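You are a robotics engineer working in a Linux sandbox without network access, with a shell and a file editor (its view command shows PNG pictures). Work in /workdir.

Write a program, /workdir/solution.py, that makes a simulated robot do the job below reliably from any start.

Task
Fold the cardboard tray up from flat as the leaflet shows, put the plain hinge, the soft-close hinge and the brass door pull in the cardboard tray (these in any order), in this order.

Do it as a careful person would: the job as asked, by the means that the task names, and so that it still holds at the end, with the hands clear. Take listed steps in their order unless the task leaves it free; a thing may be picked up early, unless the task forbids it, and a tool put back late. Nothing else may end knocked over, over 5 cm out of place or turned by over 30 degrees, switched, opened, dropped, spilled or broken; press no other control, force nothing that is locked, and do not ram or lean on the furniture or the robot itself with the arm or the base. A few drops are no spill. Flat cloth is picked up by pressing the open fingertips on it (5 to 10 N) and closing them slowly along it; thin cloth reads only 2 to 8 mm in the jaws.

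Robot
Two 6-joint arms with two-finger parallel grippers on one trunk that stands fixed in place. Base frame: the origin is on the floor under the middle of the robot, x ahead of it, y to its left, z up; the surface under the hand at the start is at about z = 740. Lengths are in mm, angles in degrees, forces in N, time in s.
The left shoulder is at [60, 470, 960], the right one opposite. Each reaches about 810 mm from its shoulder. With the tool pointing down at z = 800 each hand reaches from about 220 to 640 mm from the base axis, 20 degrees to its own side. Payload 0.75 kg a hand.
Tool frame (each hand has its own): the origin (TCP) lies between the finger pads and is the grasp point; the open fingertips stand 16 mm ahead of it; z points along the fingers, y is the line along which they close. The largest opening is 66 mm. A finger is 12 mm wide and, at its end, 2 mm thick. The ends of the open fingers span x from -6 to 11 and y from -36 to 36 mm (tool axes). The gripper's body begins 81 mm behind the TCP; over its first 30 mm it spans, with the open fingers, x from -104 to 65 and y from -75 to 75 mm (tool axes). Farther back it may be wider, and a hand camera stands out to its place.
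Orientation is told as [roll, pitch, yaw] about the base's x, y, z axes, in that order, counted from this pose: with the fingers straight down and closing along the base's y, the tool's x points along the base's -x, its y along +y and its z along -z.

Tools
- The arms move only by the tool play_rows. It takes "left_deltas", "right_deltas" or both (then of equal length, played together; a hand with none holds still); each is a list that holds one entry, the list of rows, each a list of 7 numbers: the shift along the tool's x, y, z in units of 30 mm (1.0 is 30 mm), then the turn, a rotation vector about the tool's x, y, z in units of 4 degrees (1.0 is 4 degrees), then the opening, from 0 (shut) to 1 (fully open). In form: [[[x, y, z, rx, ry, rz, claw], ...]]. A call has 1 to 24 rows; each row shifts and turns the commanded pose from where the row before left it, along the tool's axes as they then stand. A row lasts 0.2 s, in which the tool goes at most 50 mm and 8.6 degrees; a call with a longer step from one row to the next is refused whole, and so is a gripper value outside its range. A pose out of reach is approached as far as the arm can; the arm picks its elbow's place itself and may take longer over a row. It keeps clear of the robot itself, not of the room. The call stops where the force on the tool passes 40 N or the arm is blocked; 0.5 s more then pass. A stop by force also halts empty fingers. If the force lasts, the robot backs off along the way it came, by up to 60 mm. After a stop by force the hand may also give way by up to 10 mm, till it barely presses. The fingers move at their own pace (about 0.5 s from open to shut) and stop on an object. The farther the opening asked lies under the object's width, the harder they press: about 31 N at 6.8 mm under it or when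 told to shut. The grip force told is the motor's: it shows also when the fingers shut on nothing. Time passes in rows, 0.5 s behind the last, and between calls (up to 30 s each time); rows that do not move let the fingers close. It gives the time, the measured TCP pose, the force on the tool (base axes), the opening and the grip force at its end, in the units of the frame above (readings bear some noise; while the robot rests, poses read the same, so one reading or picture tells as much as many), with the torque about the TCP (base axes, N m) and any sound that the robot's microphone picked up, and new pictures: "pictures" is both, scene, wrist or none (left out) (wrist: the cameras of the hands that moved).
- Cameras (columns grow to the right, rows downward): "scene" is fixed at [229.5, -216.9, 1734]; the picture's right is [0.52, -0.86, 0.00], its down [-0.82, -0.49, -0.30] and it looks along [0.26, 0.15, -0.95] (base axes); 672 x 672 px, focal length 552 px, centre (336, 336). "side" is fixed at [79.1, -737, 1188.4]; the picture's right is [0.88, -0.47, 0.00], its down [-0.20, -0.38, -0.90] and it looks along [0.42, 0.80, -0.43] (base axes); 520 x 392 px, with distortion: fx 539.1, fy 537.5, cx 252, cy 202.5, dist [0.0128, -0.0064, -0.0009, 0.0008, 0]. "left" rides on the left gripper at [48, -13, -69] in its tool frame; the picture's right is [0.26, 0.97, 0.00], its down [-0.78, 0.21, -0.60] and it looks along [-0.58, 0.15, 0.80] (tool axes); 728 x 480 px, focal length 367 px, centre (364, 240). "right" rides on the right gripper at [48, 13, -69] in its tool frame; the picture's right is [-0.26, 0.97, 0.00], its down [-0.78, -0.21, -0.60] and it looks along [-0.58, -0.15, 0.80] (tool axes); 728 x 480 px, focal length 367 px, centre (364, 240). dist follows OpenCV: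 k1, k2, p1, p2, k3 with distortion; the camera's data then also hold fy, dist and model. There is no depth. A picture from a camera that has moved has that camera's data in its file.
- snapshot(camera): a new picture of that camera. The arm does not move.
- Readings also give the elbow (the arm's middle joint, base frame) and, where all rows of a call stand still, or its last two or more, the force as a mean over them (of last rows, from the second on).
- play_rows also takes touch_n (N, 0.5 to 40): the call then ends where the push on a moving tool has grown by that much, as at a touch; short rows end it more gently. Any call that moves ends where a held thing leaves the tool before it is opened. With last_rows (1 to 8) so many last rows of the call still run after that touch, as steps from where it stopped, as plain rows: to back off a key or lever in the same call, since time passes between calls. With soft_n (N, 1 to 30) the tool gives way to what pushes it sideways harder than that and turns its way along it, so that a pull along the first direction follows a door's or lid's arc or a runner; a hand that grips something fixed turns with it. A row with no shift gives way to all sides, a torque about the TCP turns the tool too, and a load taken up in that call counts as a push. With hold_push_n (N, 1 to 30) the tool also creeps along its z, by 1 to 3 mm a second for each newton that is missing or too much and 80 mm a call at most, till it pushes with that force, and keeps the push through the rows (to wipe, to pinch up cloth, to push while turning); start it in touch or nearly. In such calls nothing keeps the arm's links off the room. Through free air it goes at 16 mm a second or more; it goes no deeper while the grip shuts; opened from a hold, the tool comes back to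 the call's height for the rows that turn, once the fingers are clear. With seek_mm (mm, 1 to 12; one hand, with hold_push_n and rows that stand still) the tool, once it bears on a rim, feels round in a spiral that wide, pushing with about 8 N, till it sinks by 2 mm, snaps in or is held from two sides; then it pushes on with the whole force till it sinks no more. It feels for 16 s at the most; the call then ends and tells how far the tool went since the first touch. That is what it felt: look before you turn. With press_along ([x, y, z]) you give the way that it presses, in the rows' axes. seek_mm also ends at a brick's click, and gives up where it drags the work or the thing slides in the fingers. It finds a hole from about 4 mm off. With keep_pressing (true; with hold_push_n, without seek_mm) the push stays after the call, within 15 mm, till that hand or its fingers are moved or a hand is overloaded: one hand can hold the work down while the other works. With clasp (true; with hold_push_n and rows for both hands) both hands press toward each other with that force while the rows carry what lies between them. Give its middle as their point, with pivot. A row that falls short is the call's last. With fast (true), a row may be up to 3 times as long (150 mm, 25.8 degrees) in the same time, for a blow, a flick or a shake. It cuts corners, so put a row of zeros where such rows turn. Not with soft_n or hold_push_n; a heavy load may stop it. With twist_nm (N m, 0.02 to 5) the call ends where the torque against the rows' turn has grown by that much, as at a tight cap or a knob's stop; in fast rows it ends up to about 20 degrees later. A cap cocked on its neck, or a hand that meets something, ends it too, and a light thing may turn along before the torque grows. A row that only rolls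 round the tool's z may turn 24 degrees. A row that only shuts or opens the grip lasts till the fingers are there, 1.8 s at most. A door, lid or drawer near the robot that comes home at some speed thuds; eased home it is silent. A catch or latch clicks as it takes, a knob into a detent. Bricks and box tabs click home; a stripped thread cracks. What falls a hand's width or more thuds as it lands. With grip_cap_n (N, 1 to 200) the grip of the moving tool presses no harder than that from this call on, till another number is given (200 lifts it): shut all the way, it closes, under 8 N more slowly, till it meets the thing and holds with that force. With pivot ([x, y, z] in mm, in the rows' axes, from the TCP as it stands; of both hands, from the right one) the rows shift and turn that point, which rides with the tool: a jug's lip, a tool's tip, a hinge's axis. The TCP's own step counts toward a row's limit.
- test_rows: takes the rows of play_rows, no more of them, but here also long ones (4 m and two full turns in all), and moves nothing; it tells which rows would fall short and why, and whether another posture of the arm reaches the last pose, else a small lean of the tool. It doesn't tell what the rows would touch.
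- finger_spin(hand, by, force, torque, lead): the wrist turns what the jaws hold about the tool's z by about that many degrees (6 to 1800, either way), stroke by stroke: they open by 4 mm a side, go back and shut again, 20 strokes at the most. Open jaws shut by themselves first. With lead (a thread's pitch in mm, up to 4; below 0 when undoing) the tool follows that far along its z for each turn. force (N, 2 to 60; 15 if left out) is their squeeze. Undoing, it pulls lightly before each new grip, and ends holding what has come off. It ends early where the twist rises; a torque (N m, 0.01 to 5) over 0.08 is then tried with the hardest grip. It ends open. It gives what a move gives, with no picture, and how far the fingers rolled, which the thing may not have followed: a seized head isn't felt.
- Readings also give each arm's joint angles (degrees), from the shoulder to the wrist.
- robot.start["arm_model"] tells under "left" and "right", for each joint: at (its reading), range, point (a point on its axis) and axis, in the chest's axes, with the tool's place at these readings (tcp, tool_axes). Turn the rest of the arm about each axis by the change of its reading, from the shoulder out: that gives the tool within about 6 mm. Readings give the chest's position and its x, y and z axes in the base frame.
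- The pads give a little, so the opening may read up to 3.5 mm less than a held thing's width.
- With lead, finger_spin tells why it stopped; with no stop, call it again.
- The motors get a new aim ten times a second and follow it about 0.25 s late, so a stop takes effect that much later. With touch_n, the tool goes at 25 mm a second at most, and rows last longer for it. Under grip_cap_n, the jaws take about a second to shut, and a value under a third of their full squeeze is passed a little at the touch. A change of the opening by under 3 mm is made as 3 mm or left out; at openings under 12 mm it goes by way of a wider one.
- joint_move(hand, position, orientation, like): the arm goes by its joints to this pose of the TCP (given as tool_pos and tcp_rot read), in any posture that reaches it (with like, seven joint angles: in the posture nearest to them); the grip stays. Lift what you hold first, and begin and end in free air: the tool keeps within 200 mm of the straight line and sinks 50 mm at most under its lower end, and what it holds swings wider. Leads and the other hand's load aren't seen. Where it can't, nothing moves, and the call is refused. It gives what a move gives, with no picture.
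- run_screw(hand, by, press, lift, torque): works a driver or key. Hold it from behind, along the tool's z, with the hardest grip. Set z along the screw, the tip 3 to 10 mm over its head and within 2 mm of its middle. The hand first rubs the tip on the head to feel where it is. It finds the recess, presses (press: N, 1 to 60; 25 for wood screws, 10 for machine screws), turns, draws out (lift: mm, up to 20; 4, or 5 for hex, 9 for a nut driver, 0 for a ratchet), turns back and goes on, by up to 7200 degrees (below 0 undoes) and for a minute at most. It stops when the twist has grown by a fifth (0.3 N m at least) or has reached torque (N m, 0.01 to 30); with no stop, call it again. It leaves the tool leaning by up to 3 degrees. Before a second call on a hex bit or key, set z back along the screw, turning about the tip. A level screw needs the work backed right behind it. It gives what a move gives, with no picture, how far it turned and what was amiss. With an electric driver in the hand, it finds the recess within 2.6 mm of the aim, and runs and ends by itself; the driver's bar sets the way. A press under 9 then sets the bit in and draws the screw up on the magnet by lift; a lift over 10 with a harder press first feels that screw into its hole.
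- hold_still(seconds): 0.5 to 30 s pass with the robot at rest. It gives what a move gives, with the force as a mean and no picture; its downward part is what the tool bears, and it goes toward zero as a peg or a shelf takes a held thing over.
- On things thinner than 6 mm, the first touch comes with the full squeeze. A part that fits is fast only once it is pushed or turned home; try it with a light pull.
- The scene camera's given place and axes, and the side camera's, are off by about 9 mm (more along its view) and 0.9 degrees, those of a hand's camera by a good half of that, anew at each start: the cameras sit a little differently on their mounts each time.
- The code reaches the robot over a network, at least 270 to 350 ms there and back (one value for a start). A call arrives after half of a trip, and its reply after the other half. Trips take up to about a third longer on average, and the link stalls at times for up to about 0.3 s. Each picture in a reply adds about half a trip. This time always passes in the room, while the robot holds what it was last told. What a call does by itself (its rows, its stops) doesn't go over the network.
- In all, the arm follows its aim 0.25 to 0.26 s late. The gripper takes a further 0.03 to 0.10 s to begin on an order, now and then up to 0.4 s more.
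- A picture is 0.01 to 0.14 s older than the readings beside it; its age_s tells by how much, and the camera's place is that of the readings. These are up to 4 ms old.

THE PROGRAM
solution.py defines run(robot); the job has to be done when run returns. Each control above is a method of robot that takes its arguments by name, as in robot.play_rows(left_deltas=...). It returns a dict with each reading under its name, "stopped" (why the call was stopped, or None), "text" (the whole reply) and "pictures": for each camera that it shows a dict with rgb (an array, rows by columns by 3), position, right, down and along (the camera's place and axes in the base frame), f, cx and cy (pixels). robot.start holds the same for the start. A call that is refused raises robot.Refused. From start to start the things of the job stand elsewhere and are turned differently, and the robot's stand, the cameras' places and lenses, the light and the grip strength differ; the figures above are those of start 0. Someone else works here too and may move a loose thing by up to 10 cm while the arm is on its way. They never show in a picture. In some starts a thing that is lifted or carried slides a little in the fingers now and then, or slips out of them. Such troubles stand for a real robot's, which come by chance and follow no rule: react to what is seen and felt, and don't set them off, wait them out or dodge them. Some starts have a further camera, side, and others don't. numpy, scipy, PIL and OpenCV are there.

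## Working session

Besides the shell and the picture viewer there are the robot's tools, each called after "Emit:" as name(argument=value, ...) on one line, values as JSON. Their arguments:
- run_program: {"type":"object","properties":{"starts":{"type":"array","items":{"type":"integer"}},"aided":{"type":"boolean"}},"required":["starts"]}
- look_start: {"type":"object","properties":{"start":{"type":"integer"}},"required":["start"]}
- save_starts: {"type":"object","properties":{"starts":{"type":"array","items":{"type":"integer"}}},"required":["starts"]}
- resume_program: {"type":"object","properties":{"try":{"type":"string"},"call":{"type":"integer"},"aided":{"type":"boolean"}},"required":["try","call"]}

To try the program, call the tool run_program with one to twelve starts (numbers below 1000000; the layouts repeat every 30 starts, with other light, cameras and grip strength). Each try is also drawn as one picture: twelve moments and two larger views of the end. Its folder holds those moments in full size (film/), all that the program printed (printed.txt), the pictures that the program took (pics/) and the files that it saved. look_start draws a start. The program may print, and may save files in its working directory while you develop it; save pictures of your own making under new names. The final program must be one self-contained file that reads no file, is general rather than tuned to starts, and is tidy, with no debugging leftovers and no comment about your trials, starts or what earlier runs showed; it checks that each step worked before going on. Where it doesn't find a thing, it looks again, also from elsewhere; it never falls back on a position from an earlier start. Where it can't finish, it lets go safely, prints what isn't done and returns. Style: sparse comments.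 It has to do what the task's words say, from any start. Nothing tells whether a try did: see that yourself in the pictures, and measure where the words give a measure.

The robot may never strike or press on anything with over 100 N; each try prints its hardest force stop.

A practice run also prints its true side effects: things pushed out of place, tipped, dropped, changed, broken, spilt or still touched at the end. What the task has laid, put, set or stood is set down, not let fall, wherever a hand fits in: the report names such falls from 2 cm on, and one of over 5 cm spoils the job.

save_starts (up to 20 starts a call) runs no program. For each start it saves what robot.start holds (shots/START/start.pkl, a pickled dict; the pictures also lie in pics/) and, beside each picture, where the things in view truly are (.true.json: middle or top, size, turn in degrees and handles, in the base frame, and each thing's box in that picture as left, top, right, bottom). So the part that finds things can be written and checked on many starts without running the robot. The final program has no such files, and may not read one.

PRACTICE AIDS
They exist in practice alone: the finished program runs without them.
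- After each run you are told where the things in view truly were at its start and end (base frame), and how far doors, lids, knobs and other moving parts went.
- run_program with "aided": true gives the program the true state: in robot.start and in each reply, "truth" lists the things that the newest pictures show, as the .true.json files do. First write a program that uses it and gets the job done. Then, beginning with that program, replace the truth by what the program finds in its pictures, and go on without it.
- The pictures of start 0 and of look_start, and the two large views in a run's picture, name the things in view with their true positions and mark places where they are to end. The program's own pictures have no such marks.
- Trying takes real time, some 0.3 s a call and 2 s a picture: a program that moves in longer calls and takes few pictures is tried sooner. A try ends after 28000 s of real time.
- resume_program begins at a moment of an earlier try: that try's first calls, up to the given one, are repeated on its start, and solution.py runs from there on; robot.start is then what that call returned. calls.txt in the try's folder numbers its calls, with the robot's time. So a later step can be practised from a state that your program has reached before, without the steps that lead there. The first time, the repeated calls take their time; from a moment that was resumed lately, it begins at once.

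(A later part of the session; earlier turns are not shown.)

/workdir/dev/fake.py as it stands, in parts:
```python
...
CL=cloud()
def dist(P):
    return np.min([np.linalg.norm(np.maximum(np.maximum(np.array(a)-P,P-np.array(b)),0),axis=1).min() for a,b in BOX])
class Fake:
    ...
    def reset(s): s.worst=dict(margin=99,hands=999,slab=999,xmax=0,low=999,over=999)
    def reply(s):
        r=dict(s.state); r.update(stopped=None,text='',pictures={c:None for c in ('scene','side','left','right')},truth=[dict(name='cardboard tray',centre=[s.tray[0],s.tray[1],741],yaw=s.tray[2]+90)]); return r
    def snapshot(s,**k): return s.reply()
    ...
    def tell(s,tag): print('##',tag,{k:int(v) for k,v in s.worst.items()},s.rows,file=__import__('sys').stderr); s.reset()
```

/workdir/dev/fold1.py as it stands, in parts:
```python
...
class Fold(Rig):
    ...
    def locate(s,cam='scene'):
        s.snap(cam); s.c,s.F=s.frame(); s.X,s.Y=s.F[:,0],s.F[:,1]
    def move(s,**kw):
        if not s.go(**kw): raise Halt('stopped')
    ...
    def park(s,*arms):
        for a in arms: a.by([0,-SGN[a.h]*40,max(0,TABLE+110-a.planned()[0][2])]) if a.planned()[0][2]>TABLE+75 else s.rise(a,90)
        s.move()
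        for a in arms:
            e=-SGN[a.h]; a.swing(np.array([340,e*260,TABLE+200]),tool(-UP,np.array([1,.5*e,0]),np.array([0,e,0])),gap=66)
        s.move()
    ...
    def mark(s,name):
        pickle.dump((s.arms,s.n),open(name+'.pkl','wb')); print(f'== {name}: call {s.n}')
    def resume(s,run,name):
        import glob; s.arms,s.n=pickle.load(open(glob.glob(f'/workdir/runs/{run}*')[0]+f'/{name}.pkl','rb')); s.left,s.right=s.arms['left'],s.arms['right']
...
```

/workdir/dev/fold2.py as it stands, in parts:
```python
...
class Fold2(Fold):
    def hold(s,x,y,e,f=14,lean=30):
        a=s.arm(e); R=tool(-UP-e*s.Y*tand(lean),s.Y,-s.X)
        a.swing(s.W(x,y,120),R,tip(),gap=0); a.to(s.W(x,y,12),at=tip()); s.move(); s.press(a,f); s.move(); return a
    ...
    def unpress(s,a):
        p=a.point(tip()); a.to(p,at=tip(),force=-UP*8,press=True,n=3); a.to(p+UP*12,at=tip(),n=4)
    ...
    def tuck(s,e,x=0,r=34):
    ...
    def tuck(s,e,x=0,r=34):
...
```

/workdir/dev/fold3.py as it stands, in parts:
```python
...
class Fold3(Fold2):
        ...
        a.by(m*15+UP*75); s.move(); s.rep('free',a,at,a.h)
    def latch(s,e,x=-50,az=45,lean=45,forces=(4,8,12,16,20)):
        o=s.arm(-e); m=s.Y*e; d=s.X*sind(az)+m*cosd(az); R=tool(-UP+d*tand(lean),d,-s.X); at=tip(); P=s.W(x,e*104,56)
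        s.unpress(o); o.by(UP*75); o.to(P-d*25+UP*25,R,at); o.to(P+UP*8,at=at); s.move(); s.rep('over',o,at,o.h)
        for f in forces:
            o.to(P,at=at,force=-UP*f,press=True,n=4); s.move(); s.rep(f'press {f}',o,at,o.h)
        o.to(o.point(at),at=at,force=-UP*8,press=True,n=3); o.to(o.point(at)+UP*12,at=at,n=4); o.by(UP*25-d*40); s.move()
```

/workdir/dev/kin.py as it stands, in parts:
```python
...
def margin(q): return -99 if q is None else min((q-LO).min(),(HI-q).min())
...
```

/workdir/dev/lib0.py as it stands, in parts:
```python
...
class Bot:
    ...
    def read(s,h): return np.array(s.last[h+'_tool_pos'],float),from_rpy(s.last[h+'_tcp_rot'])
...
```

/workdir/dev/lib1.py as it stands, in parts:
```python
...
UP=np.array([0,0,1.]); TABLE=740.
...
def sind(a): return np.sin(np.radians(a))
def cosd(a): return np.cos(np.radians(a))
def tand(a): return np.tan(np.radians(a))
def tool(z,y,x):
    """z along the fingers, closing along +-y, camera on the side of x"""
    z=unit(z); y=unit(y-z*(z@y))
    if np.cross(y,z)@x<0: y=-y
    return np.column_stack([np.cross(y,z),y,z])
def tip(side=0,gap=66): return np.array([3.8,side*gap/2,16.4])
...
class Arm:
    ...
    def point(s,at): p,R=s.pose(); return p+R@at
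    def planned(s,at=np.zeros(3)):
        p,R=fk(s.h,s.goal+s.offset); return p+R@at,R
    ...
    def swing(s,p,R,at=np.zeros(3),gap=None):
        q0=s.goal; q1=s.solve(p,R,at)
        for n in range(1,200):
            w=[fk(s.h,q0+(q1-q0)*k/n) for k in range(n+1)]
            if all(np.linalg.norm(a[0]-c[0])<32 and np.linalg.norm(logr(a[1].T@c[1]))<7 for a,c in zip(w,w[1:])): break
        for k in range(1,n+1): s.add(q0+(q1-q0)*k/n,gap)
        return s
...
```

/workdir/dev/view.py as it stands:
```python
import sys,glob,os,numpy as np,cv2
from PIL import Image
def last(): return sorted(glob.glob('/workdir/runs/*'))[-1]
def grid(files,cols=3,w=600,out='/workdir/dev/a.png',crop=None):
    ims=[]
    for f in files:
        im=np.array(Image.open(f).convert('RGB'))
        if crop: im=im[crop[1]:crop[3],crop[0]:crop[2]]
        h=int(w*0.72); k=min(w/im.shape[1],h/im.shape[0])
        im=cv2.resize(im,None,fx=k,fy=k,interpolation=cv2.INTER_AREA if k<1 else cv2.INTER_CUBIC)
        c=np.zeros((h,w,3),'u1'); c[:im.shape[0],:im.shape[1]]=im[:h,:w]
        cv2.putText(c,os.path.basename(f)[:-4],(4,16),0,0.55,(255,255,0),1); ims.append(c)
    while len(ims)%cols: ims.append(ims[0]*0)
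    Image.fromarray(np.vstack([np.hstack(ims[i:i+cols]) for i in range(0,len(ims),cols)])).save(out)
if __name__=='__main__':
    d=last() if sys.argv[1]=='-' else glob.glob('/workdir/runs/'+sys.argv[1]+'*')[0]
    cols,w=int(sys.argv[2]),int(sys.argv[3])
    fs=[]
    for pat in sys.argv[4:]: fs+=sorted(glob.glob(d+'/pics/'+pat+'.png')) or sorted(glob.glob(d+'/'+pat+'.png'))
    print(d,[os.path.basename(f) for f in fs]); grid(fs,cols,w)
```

```bash
cd /workdir; cat > dev/f4.py <<'EOF'
from fake import *
import itertools
c=np.array([402,0,740.]); F=Rz(-8); X,Y=F[:,0],F[:,1]
res=[]
for sx,xa,ta,az,lean,spin in itertools.product((1,-1),(30,45),(0,10,20),(20,35,50,65,80),(30,40,50),(0,30,60,90,120,150,180,210,240,270,300,330)):
    w=[]
    for e in (1,-1):
        m=Y*e; ha,hb=('left','right')[::e]
        Ra=tool(-UP-sx*X*tand(ta),Y,-X); pa=c+F@[sx*xa,e*103,25]-Ra@tip()
        d=sx*X*sind(az)+m*cosd(az); Rb=tool(-UP+d*tand(lean),d,np.cross(d,UP)*-e*sx)@Rz(spin*e); pb=c+F@[-sx*52,e*104,56]-Rb@tip()
        qa,qb=ik(ha,pa,Ra),ik(hb,pb,Rb); mg=min(margin(qa),margin(qb))
        if mg<5: break
        A=pa+CL@Ra.T; B=pb+CL@Rb.T; hands=dist((A-pb)@Rb); Z=np.vstack([A,B])
        slab=np.hypot(np.maximum(Z[:,0]-190,0),np.maximum(Z[:,2]-833,0)).min()
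        w.append((mg,hands,slab,Z[:,2].min()-740-53,abs(qb[4])))
    else:
        w=np.min(w,0); res.append((min(w[1],w[2],w[3]*2,w[0]*4),sx,xa,ta,az,lean,spin,w))
res.sort(key=lambda r:-r[0])
for r in res[:25]: print(r)
print()
for r in [r for r in res if r[3]==0][:12]: print(r)
EOF
cd dev; time python3 f4.py; ls ../runs/039_start18/film
```

```text
(np.float64(34.701156746469564), 1, 45, 10, 50, 40, 330, array([ 8.7, 37.5, 37.6, 21.4, 21. ]))
(np.float64(34.701156746469564), 1, 45, 10, 65, 30, 330, array([ 8.7, 34.9, 42.4, 38. , 43.3]))
(np.float64(33.11573296052069), 1, 45, 10, 50, 40, 270, array([ 8.7, 38.1, 33.1, 20.3, 21.6]))
(np.float64(32.21517551018565), 1, 45, 10, 65, 30, 0, array([ 8.7, 32.2, 32.5, 49.2, 42.9]))
(np.float64(32.175993950368465), 1, 45, 10, 65, 30, 300, array([ 8.7, 32.2, 51. , 32.6, 43.7]))
(np.float64(32.05362064303529), 1, 45, 10, 65, 30, 270, array([ 8. , 34.6, 42.4, 37.1, 44.1]))
(np.float64(30.521301653147155), 1, 45, 0, 50, 40, 270, array([17.6, 30.5, 33.1, 20.3, 21.6]))
(np.float64(30.047473649947506), 1, 45, 10, 65, 30, 240, array([ 7.5, 34.1, 32.4, 32.6, 44.3]))
(np.float64(29.221969239600924), 1, 45, 0, 65, 30, 210, array([ 7.3, 30.7, 39.9, 38. , 44.3]))
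(np.float64(29.221969239600924), 1, 45, 10, 65, 30, 210, array([ 7.3, 37.4, 39.9, 38. , 44.3]))
(np.float64(29.206743367499385), 1, 30, 10, 50, 40, 270, array([12.6, 29.2, 33.1, 20.3, 21.6]))
(np.float64(29.077545308878825), 1, 30, 10, 50, 40, 300, array([12.6, 29.1, 40.6, 14.5, 21.3]))
(np.float64(29.077545308878825), 1, 30, 10, 65, 40, 300, array([12.4, 37.7, 34.2, 14.5, 34.1]))
(np.float64(29.077545308878825), 1, 45, 0, 65, 40, 300, array([12.4, 35.3, 34.2, 14.5, 34.1]))
(np.float64(29.077545308878825), 1, 45, 10, 50, 40, 300, array([ 8.7, 36.5, 40.6, 14.5, 21.3]))
(np.float64(29.077545308878825), 1, 45, 10, 65, 40, 300, array([ 8.7, 46.5, 34.2, 14.5, 34.1]))
(np.float64(28.70033503280893), 1, 30, 10, 50, 40, 0, array([12.6, 29.1, 28.7, 29.4, 20.7]))
(np.float64(28.70033503280893), 1, 45, 0, 50, 40, 0, array([17.6, 31. , 28.7, 29.4, 20.7]))
(np.float64(28.70033503280893), 1, 45, 10, 50, 40, 0, array([ 8.7, 36.5, 28.7, 29.4, 20.7]))
(np.float64(28.492072668633266), 1, 45, 10, 35, 40, 240, array([ 8.7, 28.5, 46.2, 14.5, 14.5]))
(np.float64(28.06548219731843), 1, 45, 10, 35, 40, 30, array([ 8.7, 28.1, 40.3, 15.4, 13.5]))
(np.float64(28.0654821973184), 1, 45, 10, 35, 40, 210, array([ 8.7, 28.1, 28.6, 21.4, 14.3]))
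(np.float64(26.795268896243915), 1, 30, 10, 50, 40, 330, array([12.6, 26.8, 37.6, 21.4, 21. ]))
(np.float64(26.725431428326104), 1, 45, 10, 50, 30, 210, array([ 8.7, 26.7, 39.9, 38. , 35.8]))
(np.float64(26.72543142832606), 1, 45, 10, 50, 30, 30, array([ 6.9, 26.7, 42.5, 38.9, 34.5]))

(np.float64(30.521301653147155), 1, 45, 0, 50, 40, 270, array([17.6, 30.5, 33.1, 20.3, 21.6]))
(np.float64(29.221969239600924), 1, 45, 0, 65, 30, 210, array([ 7.3, 30.7, 39.9, 38. , 44.3]))
(np.float64(29.077545308878825), 1, 45, 0, 65, 40, 300, array([12.4, 35.3, 34.2, 14.5, 34.1]))
(np.float64(28.70033503280893), 1, 45, 0, 50, 40, 0, array([17.6, 31. , 28.7, 29.4, 20.7]))
(np.float64(26.70733157056548), 1, 45, 0, 50, 40, 240, array([17.6, 33.3, 26.7, 14.5, 21.7]))
(np.float64(26.68457441702295), 1, 45, 0, 65, 30, 330, array([ 9.3, 26.7, 42.4, 38. , 43.3]))
(np.float64(26.433856472720358), 1, 45, 0, 65, 30, 0, array([ 9.7, 26.4, 32.5, 48.4, 42.9]))
(np.float64(25.467271521350128), 1, 30, 0, 65, 40, 330, array([12.7, 29.8, 25.5, 21.4, 33.7]))
(np.float64(25.467271521350128), 1, 45, 0, 65, 40, 330, array([12.7, 40.8, 25.5, 21.4, 33.7]))
(np.float64(25.42896679672879), 1, 45, 0, 65, 40, 270, array([11.9, 37.6, 25.4, 20.3, 34.4]))
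(np.float64(25.117297024001516), 1, 45, 0, 35, 40, 240, array([17.6, 25.1, 46.2, 14.5, 14.5]))
(np.float64(24.806129686056856), 1, 45, 0, 65, 30, 240, array([ 7.5, 24.8, 32.4, 32.6, 44.3]))
00_366s.png
01_366s.png
02_367s.png
03_367s.png
04_387s.png
05_387s.png
06_409s.png
07_409s.png
08_430s.png
09_430s.png
10_434s.png
11_434s.png
real	0m1.037s
user	0m1.214s
sys	0m0.024s
```

```bash
cd /workdir; cat > dev/f5.py <<'EOF'
from fake import *
c=np.array([402,0,740.]); F=Rz(-8); X,Y=F[:,0],F[:,1]
for e in (1,-1):
  m=Y*e; ha,hb=('left','right')[::e]
  R=tool(-UP+m*tand(20),Y,-X); print('hold',ik(hb,c+F@[0,-e*55,2]-R@tip(),R))
  for az,lean in ((50,40),(65,30),(60,35)):
   for spin in (0,30,60,90,330,300,270):
        sx=1; xa=45; Ra=tool(-UP,Y,-X); pa=c+F@[sx*xa,e*103,25]-Ra@tip()
        d=sx*X*sind(az)+m*cosd(az); Rb=tool(-UP+d*tand(lean),d,np.cross(d,UP)*-e*sx)@Rz(spin*e); pb=c+F@[-sx*52,e*104,56]-Rb@tip()
        A=pa+CL@Ra.T; B=pb+CL@Rb.T; hands=dist((A-pb)@Rb); Z=np.vstack([A,B]); slab=np.hypot(np.maximum(Z[:,0]-190,0),np.maximum(Z[:,2]-833,0)).min()
        print(e,az,lean,spin,ik(hb,pb,Rb),np.array([hands,slab,Z[:,2].min()-793]),'cam',F.T@Rb[:,0])
EOF
cd dev; python3 f5.py; python3 view.py 039 2 700 'film/04*' 'film/05*'
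```

```text
hold [46.2 42.3 88.5 20.7 34.5 38.6]
1 50 40 0 [ 69.4  51.3  66.3 -41.4  36.2 155.8] [31.  39.6 29.4] cam [-0.6  0.8  0. ]
1 50 40 30 [  69.6   51.3   66.6  -41.8   36.  -173.7] [33.3 47.4 15.4] cam [-0.3  0.9  0.3]
1 50 40 60 [  69.7   51.4   66.6  -41.9   36.1 -143.4] [33.3 27.8  9.6] cam [0.2 0.8 0.6]
1 50 40 90 [  69.9   51.6   66.2  -41.9   36.3 -113.3] [18.3 14.8  8.3] cam [0.6 0.5 0.6]
1 50 40 330 [ 69.4  51.5  65.6 -41.   36.5 125.3] [23.  52.2 21.4] cam [-0.9  0.4 -0.3]
1 50 40 300 [ 69.4  51.7  64.9 -40.6  36.8  94.8] [22.3 60.2 14.5] cam [-0.8 -0.  -0.6]
1 50 40 270 [ 69.5  52.   64.3 -40.4  37.2  64.6] [30.5 52.4 20.3] cam [-0.6 -0.5 -0.6]
1 65 30 0 [ 69.6  60.3  43.7 -27.4  59.7 153.2] [26.4 53.6 48.4] cam [-0.4  0.9  0. ]
1 65 30 30 [  69.8   60.2   44.1  -27.5   59.5 -176.4] [30.7 46.3 38.9] cam [0.  1.  0.2]
1 65 30 60 [  69.9   60.4   43.9  -27.6   59.6 -146.3] [20.1 37.5 34.4] cam [0.5 0.8 0.4]
1 65 30 90 [  70.1   60.9   43.1  -27.5   60.  -116.4] [12.7 25.6 33.5] cam [0.8 0.4 0.5]
1 65 30 330 [ 69.5  60.7  42.7 -27.2  60.2 122.8] [26.7 56.8 38. ] cam [-0.8  0.6 -0.3]
1 65 30 300 [ 69.5  61.3  41.4 -27.   60.8  92.4] [13.9 64.3 32.6] cam [-0.9  0.1 -0.4]
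1 65 30 270 [ 69.6  62.   40.1 -26.9  61.4  62.2] [15.9 64.3 37.1] cam [-0.8 -0.4 -0.5]
1 60 35 0 [ 70.2  56.1  54.3 -33.9  49.9 155.9] [31.4 44.  39.8] cam [-0.5  0.9  0. ]
1 60 35 30 [  70.3   56.    54.6  -34.1   49.8 -173.8] [33.4 42.  27.2] cam [-0.1  1.   0.3]
1 60 35 60 [  70.5   56.2   54.5  -34.2   49.9 -143.6] [27.3 28.2 22.1] cam [0.4 0.8 0.5]
1 60 35 90 [  70.7   56.5   53.9  -34.1   50.2 -113.6] [16.4 17.1 21. ] cam [0.7 0.4 0.6]
1 60 35 330 [ 70.1  56.3  53.5 -33.7  50.3 125.4] [28.4 50.5 29.8] cam [-0.8  0.5 -0.3]
1 60 35 300 [ 70.1  56.7  52.6 -33.4  50.8  95. ] [21.2 59.2 23.7] cam [-0.9  0.1 -0.5]
1 60 35 270 [ 70.2  57.2  51.7 -33.3  51.2  64.8] [25.5 55.5 28.8] cam [-0.7 -0.4 -0.6]
hold [43.3 46.4 80.1 23.6 44.2 19.6]
-1 50 40 0 [ 68.   43.8  81.4 -38.5  20.7 142.2] [31.  28.7 29.4] cam [-0.6 -0.8 -0. ]
-1 50 40 30 [ 68.1  43.8  81.8 -39.1  20.5 173. ] [33.3 29.4 15.4] cam [-0.3 -0.9  0.3]
-1 50 40 60 [  68.3   43.8   82.   -39.7   20.4 -156.3] [33.3 19.2  9.6] cam [ 0.2 -0.8  0.6]
-1 50 40 90 [  68.5   43.9   81.9  -39.9   20.6 -125.9] [18.3 11.6  8.3] cam [ 0.6 -0.5  0.6]
-1 50 40 330 [ 68.   43.9  80.9 -37.8  21.  111.5] [23.  37.6 21.4] cam [-0.9 -0.4 -0.3]
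-1 50 40 300 [ 68.1  44.1  80.4 -37.4  21.3  81.1] [22.3 40.6 14.5] cam [-0.8  0.  -0.6]
-1 50 40 270 [ 68.3  44.2  80.1 -37.3  21.6  51.1] [30.5 33.1 20.3] cam [-0.6  0.5 -0.6]
-1 65 30 0 [ 69.6  49.1  66.2 -26.   42.9 142.4] [26.4 32.5 48.4] cam [-0.4 -0.9 -0. ]
-1 65 30 30 [ 69.7  48.9  66.6 -26.2  42.7 172.7] [30.7 39.8 38.9] cam [ 0.  -1.   0.2]
-1 65 30 60 [  69.9   49.    66.7  -26.3   42.7 -157. ] [20.1 19.4 34.4] cam [ 0.5 -0.8  0.4]
-1 65 30 90 [  70.1   49.2   66.3  -26.3   42.9 -126.8] [12.7  9.4 33.5] cam [ 0.8 -0.4  0.5]
-1 65 30 330 [ 69.5  49.3  65.5 -25.7  43.3 112. ] [26.7 42.4 38. ] cam [-0.8 -0.6 -0.3]
-1 65 30 300 [ 69.6  49.6  64.7 -25.5  43.7  81.8] [13.9 51.  32.6] cam [-0.9 -0.1 -0.4]
-1 65 30 270 [ 69.7  49.9  64.1 -25.4  44.1  51.7] [15.9 42.4 37.1] cam [-0.8  0.4 -0.5]
-1 60 35 0 [ 69.6  46.5  73.5 -32.9  33.7 145. ] [31.4 27.3 39.8] cam [-0.5 -0.9  0. ]
-1 60 35 30 [ 69.8  46.4  73.9 -33.2  33.5 175.5] [33.4 33.4 27.2] cam [-0.1 -1.   0.3]
-1 60 35 60 [  70.    46.4   74.   -33.4   33.5 -154.1] [27.3 15.1 22.1] cam [ 0.4 -0.8  0.5]
-1 60 35 90 [  70.2   46.6   73.7  -33.5   33.6 -123.9] [16.4  6.3 21. ] cam [ 0.7 -0.4  0.6]
-1 60 35 330 [ 69.6  46.7  72.9 -32.5  34.  114.6] [28.4 37.3 29.8] cam [-0.8 -0.5 -0.3]
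-1 60 35 300 [ 69.7  46.9  72.2 -32.2  34.4  84.3] [21.2 44.3 23.7] cam [-0.9 -0.1 -0.5]
-1 60 35 270 [ 69.8  47.1  71.7 -32.1  34.7  54.2] [25.5 37.3 28.8] cam [-0.7  0.4 -0.6]
/workdir/runs/039_start18 ['04_387s.png', '05_387s.png']
```

View /workdir/dev/a.png

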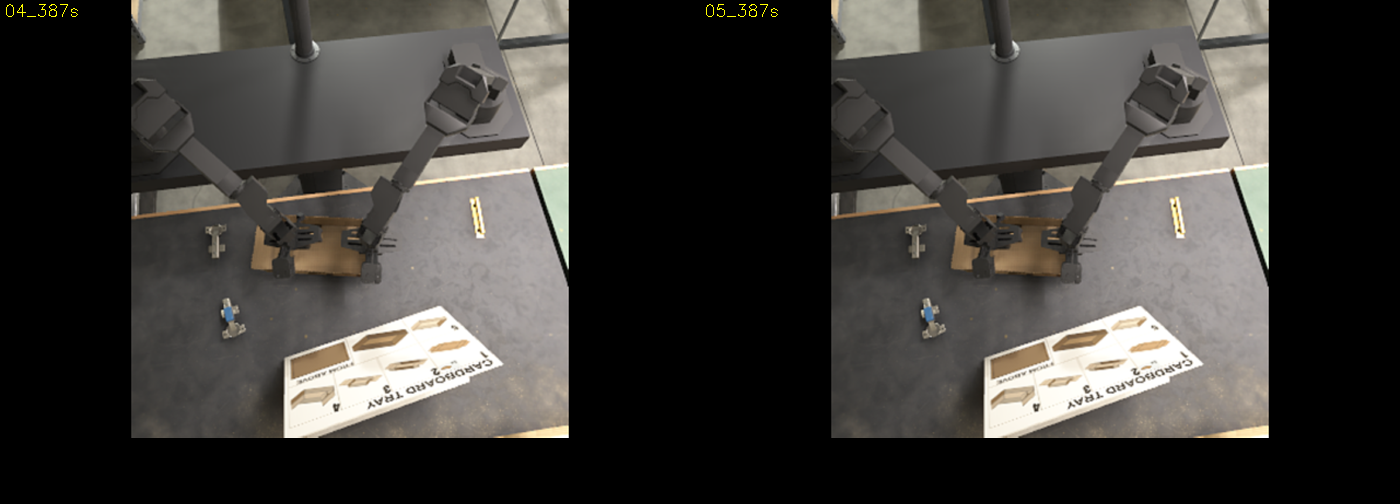

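```bash
cd /workdir; python3 - <<'EOF'
import re
s=open('dev/fold3.py').read()
i=s.index('    def latch')
s=s[:i]+'''    def latch(s,e,x=-52,az=58,lean=35,forces=(4,8,12,16,20)):
        o=s.arm(-e); m=s.Y*e; d=s.X*sind(az)+m*cosd(az); R=tool(-UP+d*tand(lean),d,-s.X); at=tip(); P=s.W(x,e*103.5,56)
        s.unpress(o); o.by(UP*70); o.to(P-m*70+UP*30,R,at); o.to(P+UP*10,at=at); s.move(); s.rep('over',o,at,o.h)
        for f in forces:
            o.to(P,at=at,force=-UP*f,press=True,n=4); s.move(); s.rep(f'press {f}',o,at,o.h)
        o.to(o.point(at),at=at,force=-UP*8,press=True,n=3); o.to(o.point(at)+UP*12,at=at,n=4); o.by(UP*25-m*70); s.move()
'''
open('dev/fold3.py','w').write(s)
EOF
cat > dev/f3.py <<'EOF'
from fold3 import *; from fake import *
import io,contextlib,lib1
lib1.KP[:]=1e9
for az,lean,x in [(58,35,-52)]:
  for e in (1,-1):
   with contextlib.redirect_stdout(io.StringIO()):
    r=Fake(tray=(402,0,-8)); b=Fold3(r); b.locate(); b.park(b.left,b.right); r.reset()
    a=b.arm(e); o=b.hold(0,-e*55,-e,lean=20); a.swing(b.W(0,e*200,120),tool(-UP-e*b.Y*tand(25),b.Y,-b.X)); b.move()
    b.tuck(e,45); r.tell('tuck')
    try: b.latch(e,x,az,lean); r.tell(f'latch {az} {lean} {e}')
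    except Halt as h: print(h,file=__import__('sys').stderr)
EOF
cd dev; python3 f3.py; cd ..
cat > solution.py <<'EOF'
import sys,os,re; sys.path.insert(0,'/workdir/dev')
from fold3 import *
def run(robot):
    b=Fold3(robot); b.resume('035','reared'); b.locate(); e=1
    a=b.arm(e); o=b.arm(-e)
    b.ang=lambda f=b.ang:'     '+' '.join(w for w in f().split() if w[:3] in('low','lwt','liw','lfe','lbe'))+str(b.T['cardboard tray']['centre'])+str(b.T['cardboard tray']['yaw'])
    b.tuck(e,45); b.mark('down')
    b.latch(e); b.rep('off',a,tip(),a.h); b.mark('latched')
    P=a.planned(tip())[0]
    a.to(P,at=tip(),gap=24,n=4); b.move(); b.rep('open',a,tip(),a.h)
EOF
```

```text
## tuck {'margin': 17, 'hands': 42, 'slab': 127, 'xmax': 541, 'low': 61, 'over': 62} 75
## latch 58 35 1 {'margin': 14, 'hands': 27, 'slab': 47, 'xmax': 527, 'low': 66, 'over': 66} 129
## tuck {'margin': 23, 'hands': 41, 'slab': 122, 'xmax': 499, 'low': 61, 'over': 61} 75
## latch 58 35 -1 {'margin': 23, 'hands': 27, 'slab': 31, 'xmax': 497, 'low': 66, 'over': 66} 129
```

Emit:
resume_program(try="035_start18", call=181, aided=true)

```text
start 18: the program ran to its end; ended at 402 s after 22 calls; force stops 0; side effects: fittings left inner is still touched; picture: runs/040_start18/film.png
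truly, at the start (base frame, mm): cardboard tray middle [444.0, -6.0, 741.0], turned -80.0 degrees; plain hinge middle [343.0, -306.0, 750.0], turned -1.0 degrees; cardboard tray inside top [448.0, -5.0, 742.0], turned -80.0 degrees; soft-close hinge middle [554.0, -272.0, 754.0], turned -169.0 degrees; brass door pull middle [368.0, 429.0, 754.0], turned -5.0 degrees; cardboard tray right front ear middle [374.0, -156.0, 741.0], turned to 0.0 degrees (shut 90.0, open 0.0); cardboard tray right outer wall middle [467.0, -136.0, 741.0], turned to 0.0 degrees (shut 90.0, open 0.0); cardboard tray right wall top middle [472.0, -164.0, 741.0], turned to 0.0 degrees (shut 90.0, open 0.0); cardboard tray left front ear middle [326.0, 110.0, 741.0], turned to 0.0 degrees (shut 90.0, open 0.0); cardboard tray right inner wall middle [477.0, -191.0, 741.0], turned to 0.0 degrees (shut 90.0, open 0.0); cardboard tray left outer wall middle [421.0, 124.0, 741.0], turned to 0.0 degrees (shut 90.0, open 0.0); cardboard tray left wall top middle [416.0, 152.0, 741.0], turned to 0.0 degrees (shut 90.0, open 0.0); cardboard tray front wall middle [349.0, -23.0, 741.0], turned to 0.0 degrees (shut 90.0, open 0.0); cardboard tray left inner wall middle [411.0, 179.0, 741.0], turned to 0.0 degrees (shut 90.0, open 0.0); cardboard tray right back ear middle [562.0, -122.0, 741.0], turned to 0.0 degrees (shut 90.0, open 0.0); cardboard tray left back ear middle [515.0, 144.0, 741.0], turned to 0.0 degrees (shut 90.0, open 0.0)
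truly, at the end (base frame, mm): cardboard tray middle [406.0, 13.0, 741.0], turned -101.0 degrees; plain hinge middle [343.0, -306.0, 750.0], turned -1.0 degrees; cardboard tray inside top [410.0, 12.0, 742.0], turned -101.0 degrees; soft-close hinge middle [554.0, -272.0, 754.0], turned -169.0 degrees; brass door pull middle [368.0, 429.0, 754.0], turned -5.0 degrees; cardboard tray left back ear middle [466.0, 107.0, 768.0], turned to 89.3 degrees (shut 90.0, open 0.0); cardboard tray left inner wall middle [423.0, 101.0, 775.0], turned to 107.2 degrees (shut 90.0, open 0.0); cardboard tray left wall top middle [426.0, 117.0, 795.0], turned to 40.8 degrees (shut 90.0, open 0.0); cardboard tray left outer wall middle [426.0, 117.0, 767.0], turned to 88.0 degrees (shut 90.0, open 0.0); cardboard tray front wall middle [334.0, 26.0, 767.0], turned to 85.6 degrees (shut 90.0, open 0.0); cardboard tray left front ear middle [385.0, 122.0, 768.0], turned to 89.5 degrees (shut 90.0, open 0.0); cardboard tray back wall middle [478.0, -1.0, 767.0], turned to 84.5 degrees (shut 90.0, open 0.0); cardboard tray right front ear middle [310.0, -107.0, 765.0], turned to -0.1 degrees (shut 90.0, open 0.0); cardboard tray right outer wall middle [382.0, -117.0, 741.0], turned to 0.5 degrees (shut 90.0, open 0.0); cardboard tray right wall top middle [377.0, -145.0, 741.0], turned to -0.0 degrees (shut 90.0, open 0.0); cardboard tray right back ear middle [453.0, -134.0, 765.0], turned to 0.3 degrees (shut 90.0, open 0.0)
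truly, parts that move: cardboard tray right front ear turns from 90 (shut) to 0 (open) degrees: 0 at the start, -0.1 to 0 on the way, -0.1 at the end; cardboard tray right outer wall turns from 90 (shut) to 0 (open) degrees: 0 at the start, 0 to 0.6 on the way, 0.5 at the end; cardboard tray right wall top turns from 90 (shut) to 0 (open) degrees: 0 at the start, 0 to 0 on the way, -0 at the end; cardboard tray left front ear turns from 90 (shut) to 0 (open) degrees: 0 at the start, 0 to 90.2 on the way, 89.5 at the end; cardboard tray right inner wall turns from 90 (shut) to 0 (open) degrees: 0 at the start, 0 to 0.4 on the way, 0.4 at the end; cardboard tray left outer wall turns from 90 (shut) to 0 (open) degrees: 0 at the start, 0 to 90.5 on the way, 88 at the end; cardboard tray left wall top turns from 90 (shut) to 0 (open) degrees: 0 at the start, 0 to 56.4 on the way, 40.8 at the end; cardboard tray front wall turns from 90 (shut) to 0 (open) degrees: 0 at the start, 0 to 85.7 on the way, 85.6 at the end
STOP stopped in row 3 (left hand): the held thing left the tool; the commanded pose is now the measured one
down      [48.7 99.6 29.4] [ 45.  101.2  25.8] [-1.2  0.7  3.7] 5.2 lbe=90.0 lfe=90.0 liw=125.6 low=90.5 lwt=53.9[405.0, 7.0, 741.0]-101.0
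== down: call 187
over      [-47.3 110.9  87.8] [-52.  103.5  66. ] [ -1.9 -16.7   1.4] 0.0 lbe=90.0 lfe=90.0 liw=125.0 low=90.5 lwt=54.5[405.0, 7.0, 741.0]-101.0
press 4   [-53.1 108.   63.3] [-52.  103.5  56. ] [ -1.4 -12.3   1.1] 0.0 lbe=90.0 lfe=90.0 liw=125.0 low=90.5 lwt=54.5[405.0, 7.0, 741.0]-101.0
press 8   [-56.  106.2  56.8] [-52.  103.5  56. ] [1.  6.6 4.2] 0.0 lbe=90.0 lfe=90.0 liw=124.9 low=90.5 lwt=54.6[405.0, 7.0, 741.0]-101.0
press 12  [-55.9 106.1  56.4] [-52.  103.5  56. ] [ 2.2  7.1 10.5] 0.0 lbe=90.0 lfe=90.0 liw=124.7 low=90.5 lwt=54.8[405.0, 7.0, 741.0]-101.0
press 16  [-55.9 105.8  56.3] [-52.  103.5  56. ] [ 1.8 -2.5 12.6] 0.0 lbe=90.0 lfe=90.0 liw=124.3 low=90.5 lwt=55.2[405.0, 7.0, 741.0]-101.0
press 20  [-56.2 105.2  56.4] [-52.  103.5  56. ] [ 3.6 -0.4 19.6] 0.0 lbe=90.0 lfe=90.0 liw=123.5 low=90.5 lwt=56.1[405.0, 7.0, 741.0]-101.0
off       [ 48.7 102.1  29.3] [ 45.  103.9  25.8] [-2.5  0.8  4.5] 5.5 lbe=90.0 lfe=89.9 liw=123.2 low=90.4 lwt=56.4[405.0, 7.0, 741.0]-101.0
== latched: call 201
open      [ 48.6 102.1  29.8] [ 45.  103.9  25.8] [-6.7  4.   0.1] 24.1 lbe=89.4 lfe=89.5 liw=107.3 low=88.0 lwt=40.8[406.0, 13.0, 741.0]-101.0
```

```bash
cd /workdir; ls runs/040_start18/pics | grep png; cat runs/040_start18/calls.txt | tail -23; python3 dev/view.py 040 3 620 '*_right' '*_left'
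```

```text
227_left.png
228_scene.png
233_left.png
235_right.png
238_right.png
240_right.png
242_right.png
244_right.png
246_right.png
248_left.png
250_left.png
181 366.1 s snapshot
182 366.6 s snapshot
183 369.0 s play_rows
184 374.7 s play_rows
185 376.9 s play_rows
186 377.9 s play_rows
187 378.3 s snapshot
188 383.9 s play_rows
189 384.2 s snapshot
190 386.0 s play_rows
191 386.3 s snapshot
192 388.1 s play_rows
193 388.5 s snapshot
194 390.3 s play_rows
195 390.6 s snapshot
196 392.4 s play_rows
197 392.8 s snapshot
198 394.6 s play_rows
199 394.9 s snapshot
200 398.1 s play_rows
201 398.4 s snapshot
202 401.4 s play_rows
203 401.7 s snapshot
/workdir/runs/040_start18 ['235_right.png', '238_right.png', '240_right.png', '242_right.png', '244_right.png', '246_right.png', '227_left.png', '233_left.png', '248_left.png', '250_left.png']
```

View /workdir/dev/a.png

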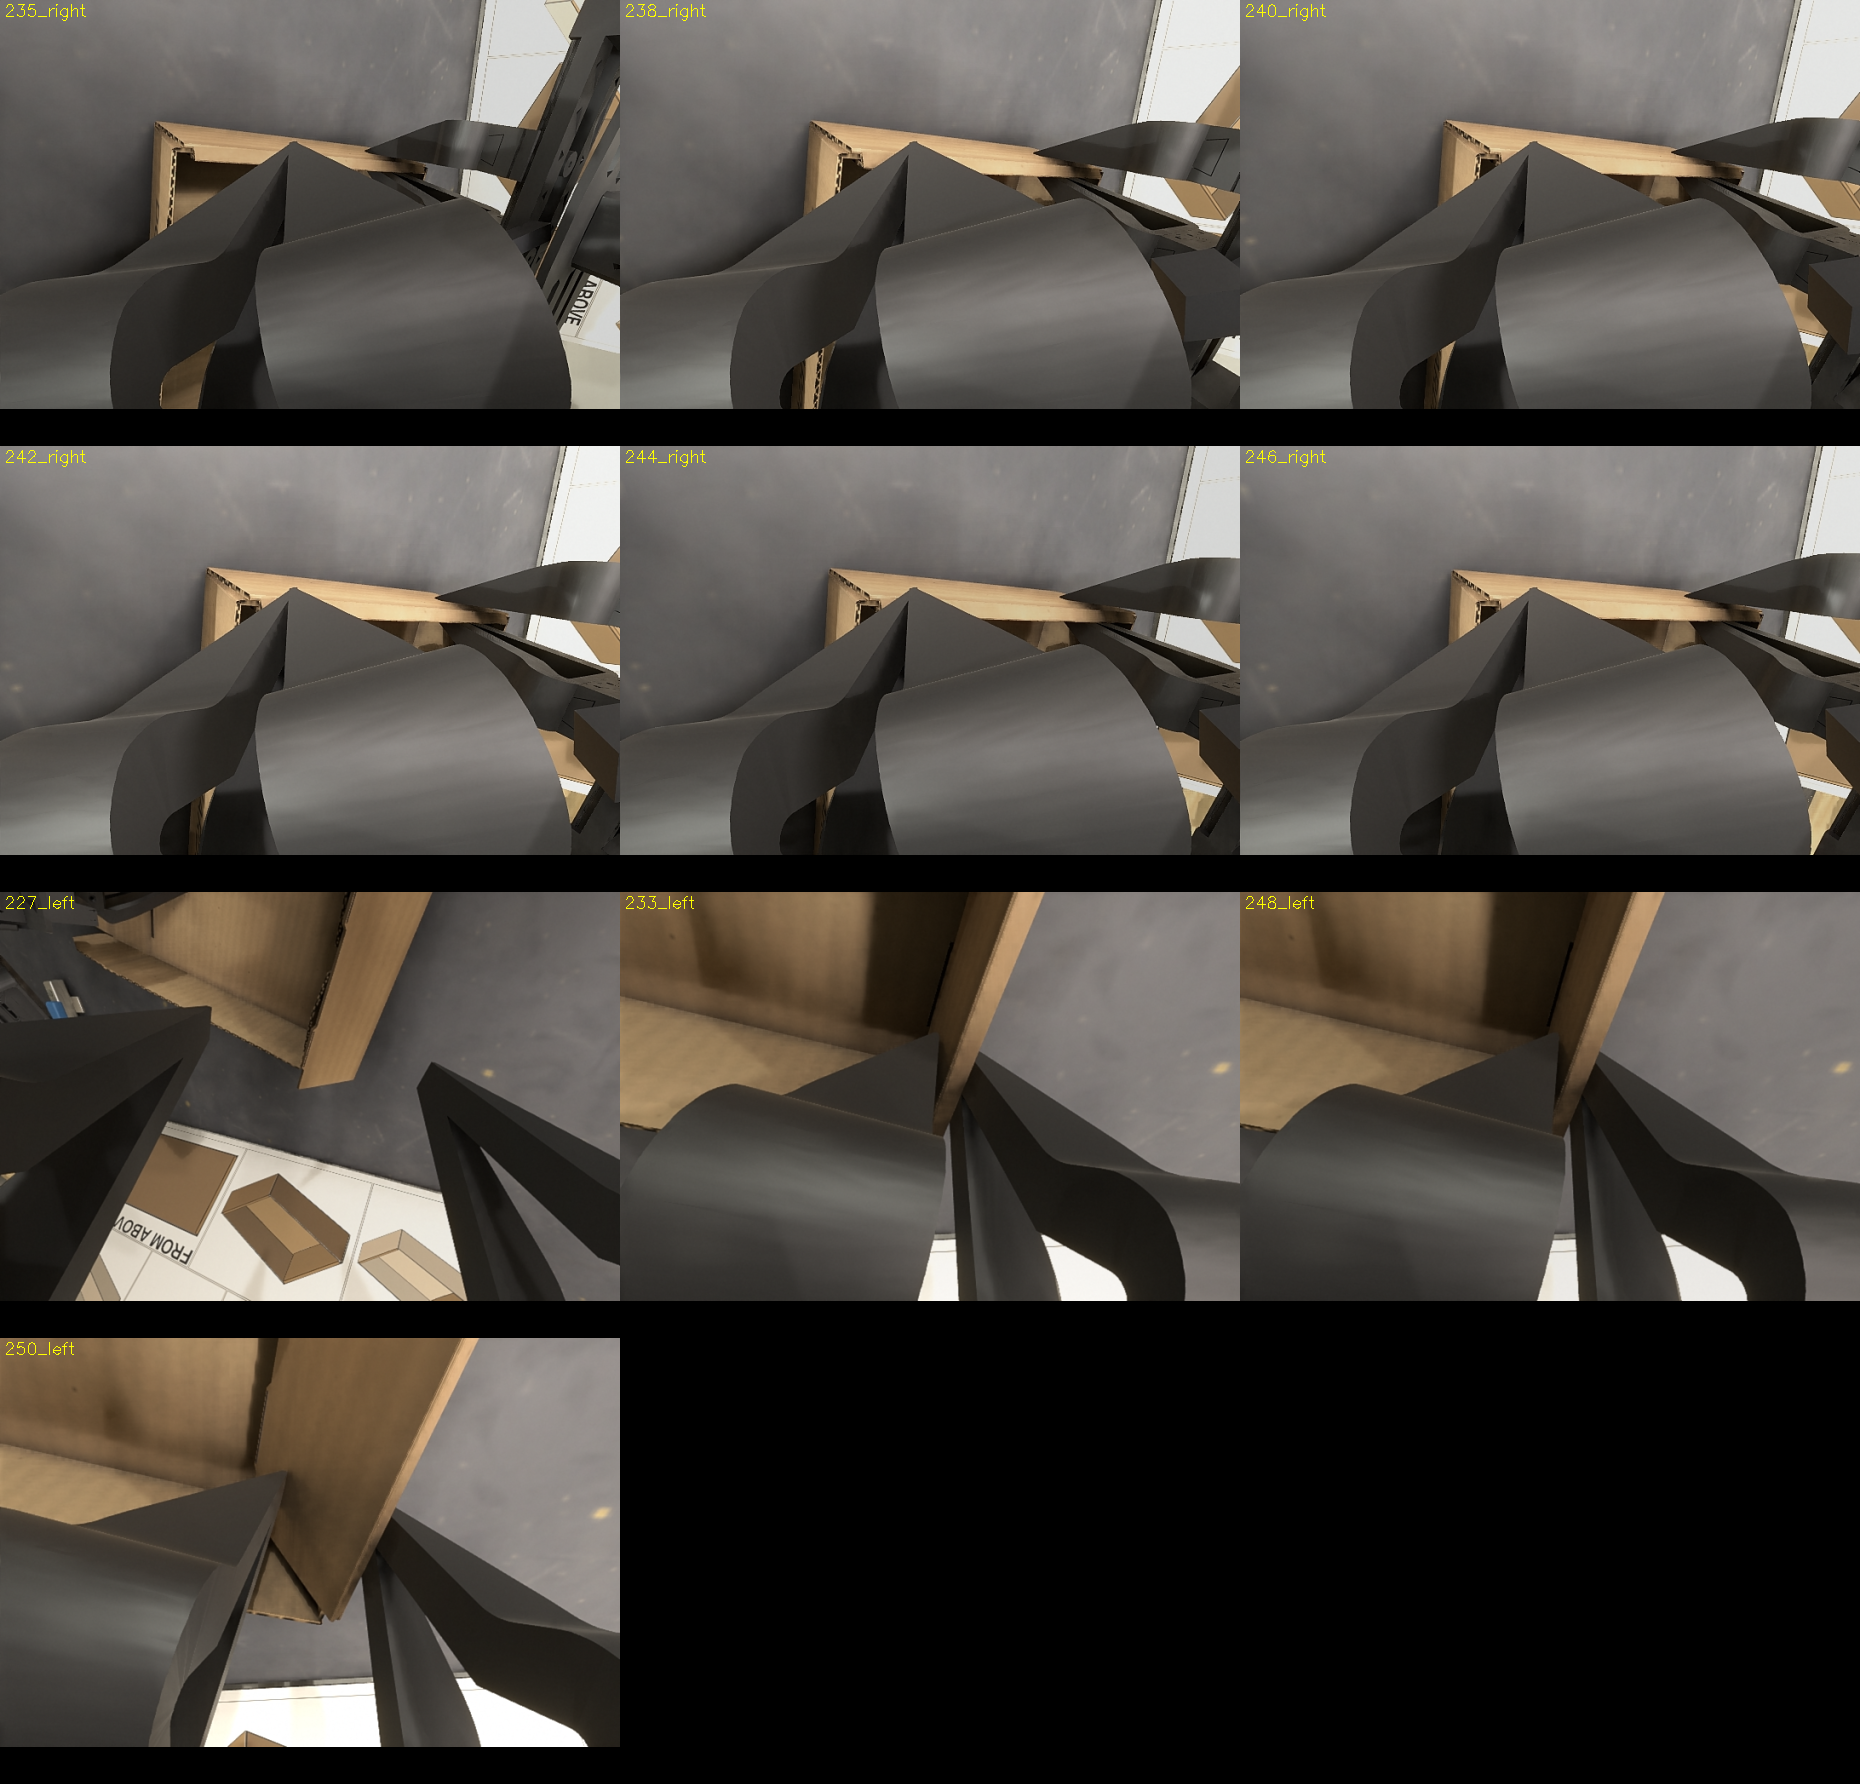

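```bash
cd /workdir; cat > solution.py <<'EOF'
import sys,os,re; sys.path.insert(0,'/workdir/dev')
from fold3 import *
def run(robot):
    s=b=Fold3(robot); b.resume('040','down'); b.locate(); e=1
    a=b.arm(e); o=b.arm(-e)
    b.ang=lambda f=b.ang:'     '+' '.join(w for w in f().split() if w[:3] in('low','lwt','liw'))+f" grip {b.last.get('left_finger_force')} {b.last.get('left_finger_gap')}"
    print(b.c,b.F[:,0]*100)
    m=s.Y*e; az,lean=58,35; d=s.X*sind(az)+m*cosd(az); R=tool(-UP+d*tand(lean),d,-s.X); at=tip(); P=s.W(-52,e*103.5,56)
    s.unpress(o); o.by(UP*62); s.move(); s.rep('up',o,at)
    o.to(P-m*110+UP*12,R,at); s.move(); s.rep('turn',o,at)
    for k in (70,40,20,0):
        o.to(P-m*k+UP*10,at=at); s.move(); s.rep(f'in {k}',o,at)
    A=a.planned(tip())[0]
    for gap in (9,6.5):
        a.to(A,at=tip(),gap=gap,n=5); s.move(); s.rep(f'gap {gap}',a,tip(),'left')
        for y in (100,97):
            P=s.W(-52,e*y,56); o.to(P+UP*8,at=at); s.move(); o.to(P,at=at,step=3); s.move(learn=False)
            for f in (10,18,25):
                o.to(P,at=at,force=-UP*f,press=True,n=4); s.move(); s.rep(f'{y} {f}',o,at,'left')
            o.to(o.point(at),at=at,force=-UP*8,press=True,n=3); o.to(o.point(at)+UP*10,at=at,n=4); s.move()
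    s.rep('off',a,tip(),'left')
EOF
```

```text
(no output)
```

Emit:
resume_program(try="040_start18", call=187, aided=true)

```text
start 18: the program ran to its end; ended at 445 s after 48 calls; force stops 0; side effects: fittings left side is still touched; fittings left inner is still touched; picture: runs/041_start18/film.png
truly, at the start (base frame, mm): cardboard tray middle [444.0, -6.0, 741.0], turned -80.0 degrees; plain hinge middle [343.0, -306.0, 750.0], turned -1.0 degrees; cardboard tray inside top [448.0, -5.0, 742.0], turned -80.0 degrees; soft-close hinge middle [554.0, -272.0, 754.0], turned -169.0 degrees; brass door pull middle [368.0, 429.0, 754.0], turned -5.0 degrees; cardboard tray right front ear middle [374.0, -156.0, 741.0], turned to 0.0 degrees (shut 90.0, open 0.0); cardboard tray right outer wall middle [467.0, -136.0, 741.0], turned to 0.0 degrees (shut 90.0, open 0.0); cardboard tray right wall top middle [472.0, -164.0, 741.0], turned to 0.0 degrees (shut 90.0, open 0.0); cardboard tray left front ear middle [326.0, 110.0, 741.0], turned to 0.0 degrees (shut 90.0, open 0.0); cardboard tray right inner wall middle [477.0, -191.0, 741.0], turned to 0.0 degrees (shut 90.0, open 0.0); cardboard tray left outer wall middle [421.0, 124.0, 741.0], turned to 0.0 degrees (shut 90.0, open 0.0); cardboard tray left wall top middle [416.0, 152.0, 741.0], turned to 0.0 degrees (shut 90.0, open 0.0); cardboard tray front wall middle [349.0, -23.0, 741.0], turned to 0.0 degrees (shut 90.0, open 0.0); cardboard tray left inner wall middle [411.0, 179.0, 741.0], turned to 0.0 degrees (shut 90.0, open 0.0); cardboard tray right back ear middle [562.0, -122.0, 741.0], turned to 0.0 degrees (shut 90.0, open 0.0); cardboard tray left back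 ear middle [515.0, 144.0, 741.0], turned to 0.0 degrees (shut 90.0, open 0.0)
truly, at the end (base frame, mm): cardboard tray middle [400.0, 10.0, 749.0], turned -100.0 degrees; plain hinge middle [343.0, -306.0, 750.0], turned -1.0 degrees; cardboard tray inside top [403.0, 10.0, 750.0], turned -100.0 degrees; soft-close hinge middle [554.0, -272.0, 754.0], turned -169.0 degrees; brass door pull middle [368.0, 429.0, 754.0], turned -5.0 degrees; cardboard tray left back ear middle [457.0, 105.0, 781.0], turned to 90.0 degrees (shut 90.0, open 0.0); cardboard tray left front ear middle [374.0, 120.0, 772.0], turned to 90.0 degrees (shut 90.0, open 0.0); cardboard tray left inner wall middle [415.0, 110.0, 777.0], turned to 118.3 degrees (shut 90.0, open 0.0); cardboard tray left outer wall middle [416.0, 115.0, 775.0], turned to 90.2 degrees (shut 90.0, open 0.0); cardboard tray left wall top middle [413.0, 113.0, 802.0], turned to 60.7 degrees (shut 90.0, open 0.0); cardboard tray front wall middle [325.0, 24.0, 767.0], turned to 84.0 degrees (shut 90.0, open 0.0); cardboard tray back wall middle [469.0, -3.0, 782.0], turned to 84.0 degrees (shut 90.0, open 0.0); cardboard tray right front ear middle [301.0, -109.0, 765.0], turned to -0.2 degrees (shut 90.0, open 0.0); cardboard tray right outer wall middle [376.0, -120.0, 748.0], turned to 0.2 degrees (shut 90.0, open 0.0); cardboard tray right back ear middle [444.0, -135.0, 780.0], turned to 1.1 degrees (shut 90.0, open 0.0); cardboard tray right wall top middle [371.0, -147.0, 748.0], turned to -0.1 degrees (shut 90.0, open 0.0)
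truly, parts that move: cardboard tray right front ear turns from 90 (shut) to 0 (open) degrees: 0 at the start, -0.2 to 0 on the way, -0.2 at the end; cardboard tray right outer wall turns from 90 (shut) to 0 (open) degrees: 0 at the start, 0 to 0.6 on the way, 0.2 at the end; cardboard tray right wall top turns from 90 (shut) to 0 (open) degrees: 0 at the start, -0.1 to 0 on the way, -0.1 at the end; cardboard tray left front ear turns from 90 (shut) to 0 (open) degrees: 0 at the start, 0 to 91.3 on the way, 90 at the end; cardboard tray right inner wall turns from 90 (shut) to 0 (open) degrees: 0 at the start, 0 to 0.4 on the way, 0.4 at the end; cardboard tray left outer wall turns from 90 (shut) to 0 (open) degrees: 0 at the start, 0 to 90.6 on the way, 90.2 at the end; cardboard tray left wall top turns from 90 (shut) to 0 (open) degrees: 0 at the start, 0 to 74.1 on the way, 60.7 at the end; cardboard tray front wall turns from 90 (shut) to 0 (open) degrees: 0 at the start, 0 to 85.6 on the way, 84 at the end
[405.   7. 740.] [ 98.2 -19.1   0. ]
up        [ -1.4 -51.6  89.1] [ -2.1 -58.9  76.4] [-0.9  0.2 -7.1] 0.0 
turn      [-48.1  -2.6  80.9] [-52.   -6.5  68. ] [-1.6 -9.7  0.7] 0.0 
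in 70     [-51.6  34.1  69.7] [-52.   33.5  66. ] [ -1.6 -10.    1.4] 0.0 
in 40     [-49.6  63.1  68.1] [-52.   63.5  66. ] [ -2.8 -12.4   1.3] 0.0 
in 20     [-52.9  85.8  66.3] [-52.   83.5  66. ] [ -1.7 -15.3   2.1] 0.0 
in 0      [-50.3 104.7  66.7] [-52.  103.5  66. ] [ -2.1 -16.6   2.2] 0.0 
gap 9     [ 48.9 102.2  30. ] [ 44.  103.7  25.8] [ 6.7 -3.9  0.1] 9.2 liw=125.7 low=90.3 lwt=46.2 grip 1.7 9.2
100 10    [-51.3  98.6  55. ] [-52. 100.  56.] [ 2.7  2.8 10.3] 0.0 liw=100.9 low=90.5 lwt=74.1 grip 0.5 8.9
100 18    [-51.8  98.   54.7] [-52. 100.  56.] [ 3.2 -0.4 20.8] 0.0 liw=100.9 low=90.5 lwt=74.0 grip 1.1 8.9
100 25    [-51.7  97.8  54.5] [-52. 100.  56.] [ 6.9 13.3 26.9] 0.0 liw=101.0 low=90.6 lwt=73.9 grip 0.3 8.9
97 10     [-61.2  91.3  45.4] [-52.  97.  56.] [ -1.8 -11.1   3. ] 0.0 liw=107.4 low=89.5 lwt=67.0 grip 1.3 8.9
97 18     [-62.6  91.2  44.4] [-52.  97.  56.] [ 1.7  4.2 15. ] 0.0 liw=108.3 low=89.6 lwt=65.8 grip 0.6 8.9
97 25     [-66.6  90.8  43. ] [-52.  97.  56.] [ 1.1  3.2 23.6] 0.0 liw=114.8 low=89.9 lwt=60.8 grip 0.7 8.9
gap 6.5   [ 44.2 104.7  28.4] [ 44.  103.7  25.8] [ 2.8 -0.5  0.9] 5.5 liw=116.6 low=90.0 lwt=61.7 grip 24.5 5.5
100 10    [-60.6  95.3  37.4] [-52. 100.  56.] [-0.   3.3  1.9] 0.0 liw=115.2 low=90.2 lwt=64.9 grip 1.4 7.0
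100 18    [-62.   93.1  33.9] [-52. 100.  56.] [ 3.9 15.2  9.6] 0.0 liw=118.6 low=90.2 lwt=61.2 grip 1.0 6.3
100 25    [-61.8  90.5  31.4] [-52. 100.  56.] [ 4.5  7.7 19.6] 0.0 liw=118.6 low=90.2 lwt=60.9 grip 0.0 6.7
97 10     [-60.1  92.8  45.5] [-52.  97.  56.] [-0.2 -1.1  2.9] 0.0 liw=118.1 low=90.1 lwt=60.8 grip 0.9 7.0
97 18     [-63.2  87.   35.3] [-52.  97.  56.] [  0.1 -10.7   9.4] 0.0 liw=118.2 low=90.1 lwt=60.8 grip 0.6 7.0
97 25     [-63.2  86.   33.5] [-52.  97.  56.] [ 1.9 -3.  19.3] 0.0 liw=118.2 low=90.1 lwt=60.8 grip 1.2 7.0
off       [ 42.6 104.9  26.2] [ 44.  103.7  25.8] [-0.7 -0.1  0.5] 7.0 liw=118.3 low=90.2 lwt=60.7 grip 0.5 7.0
```

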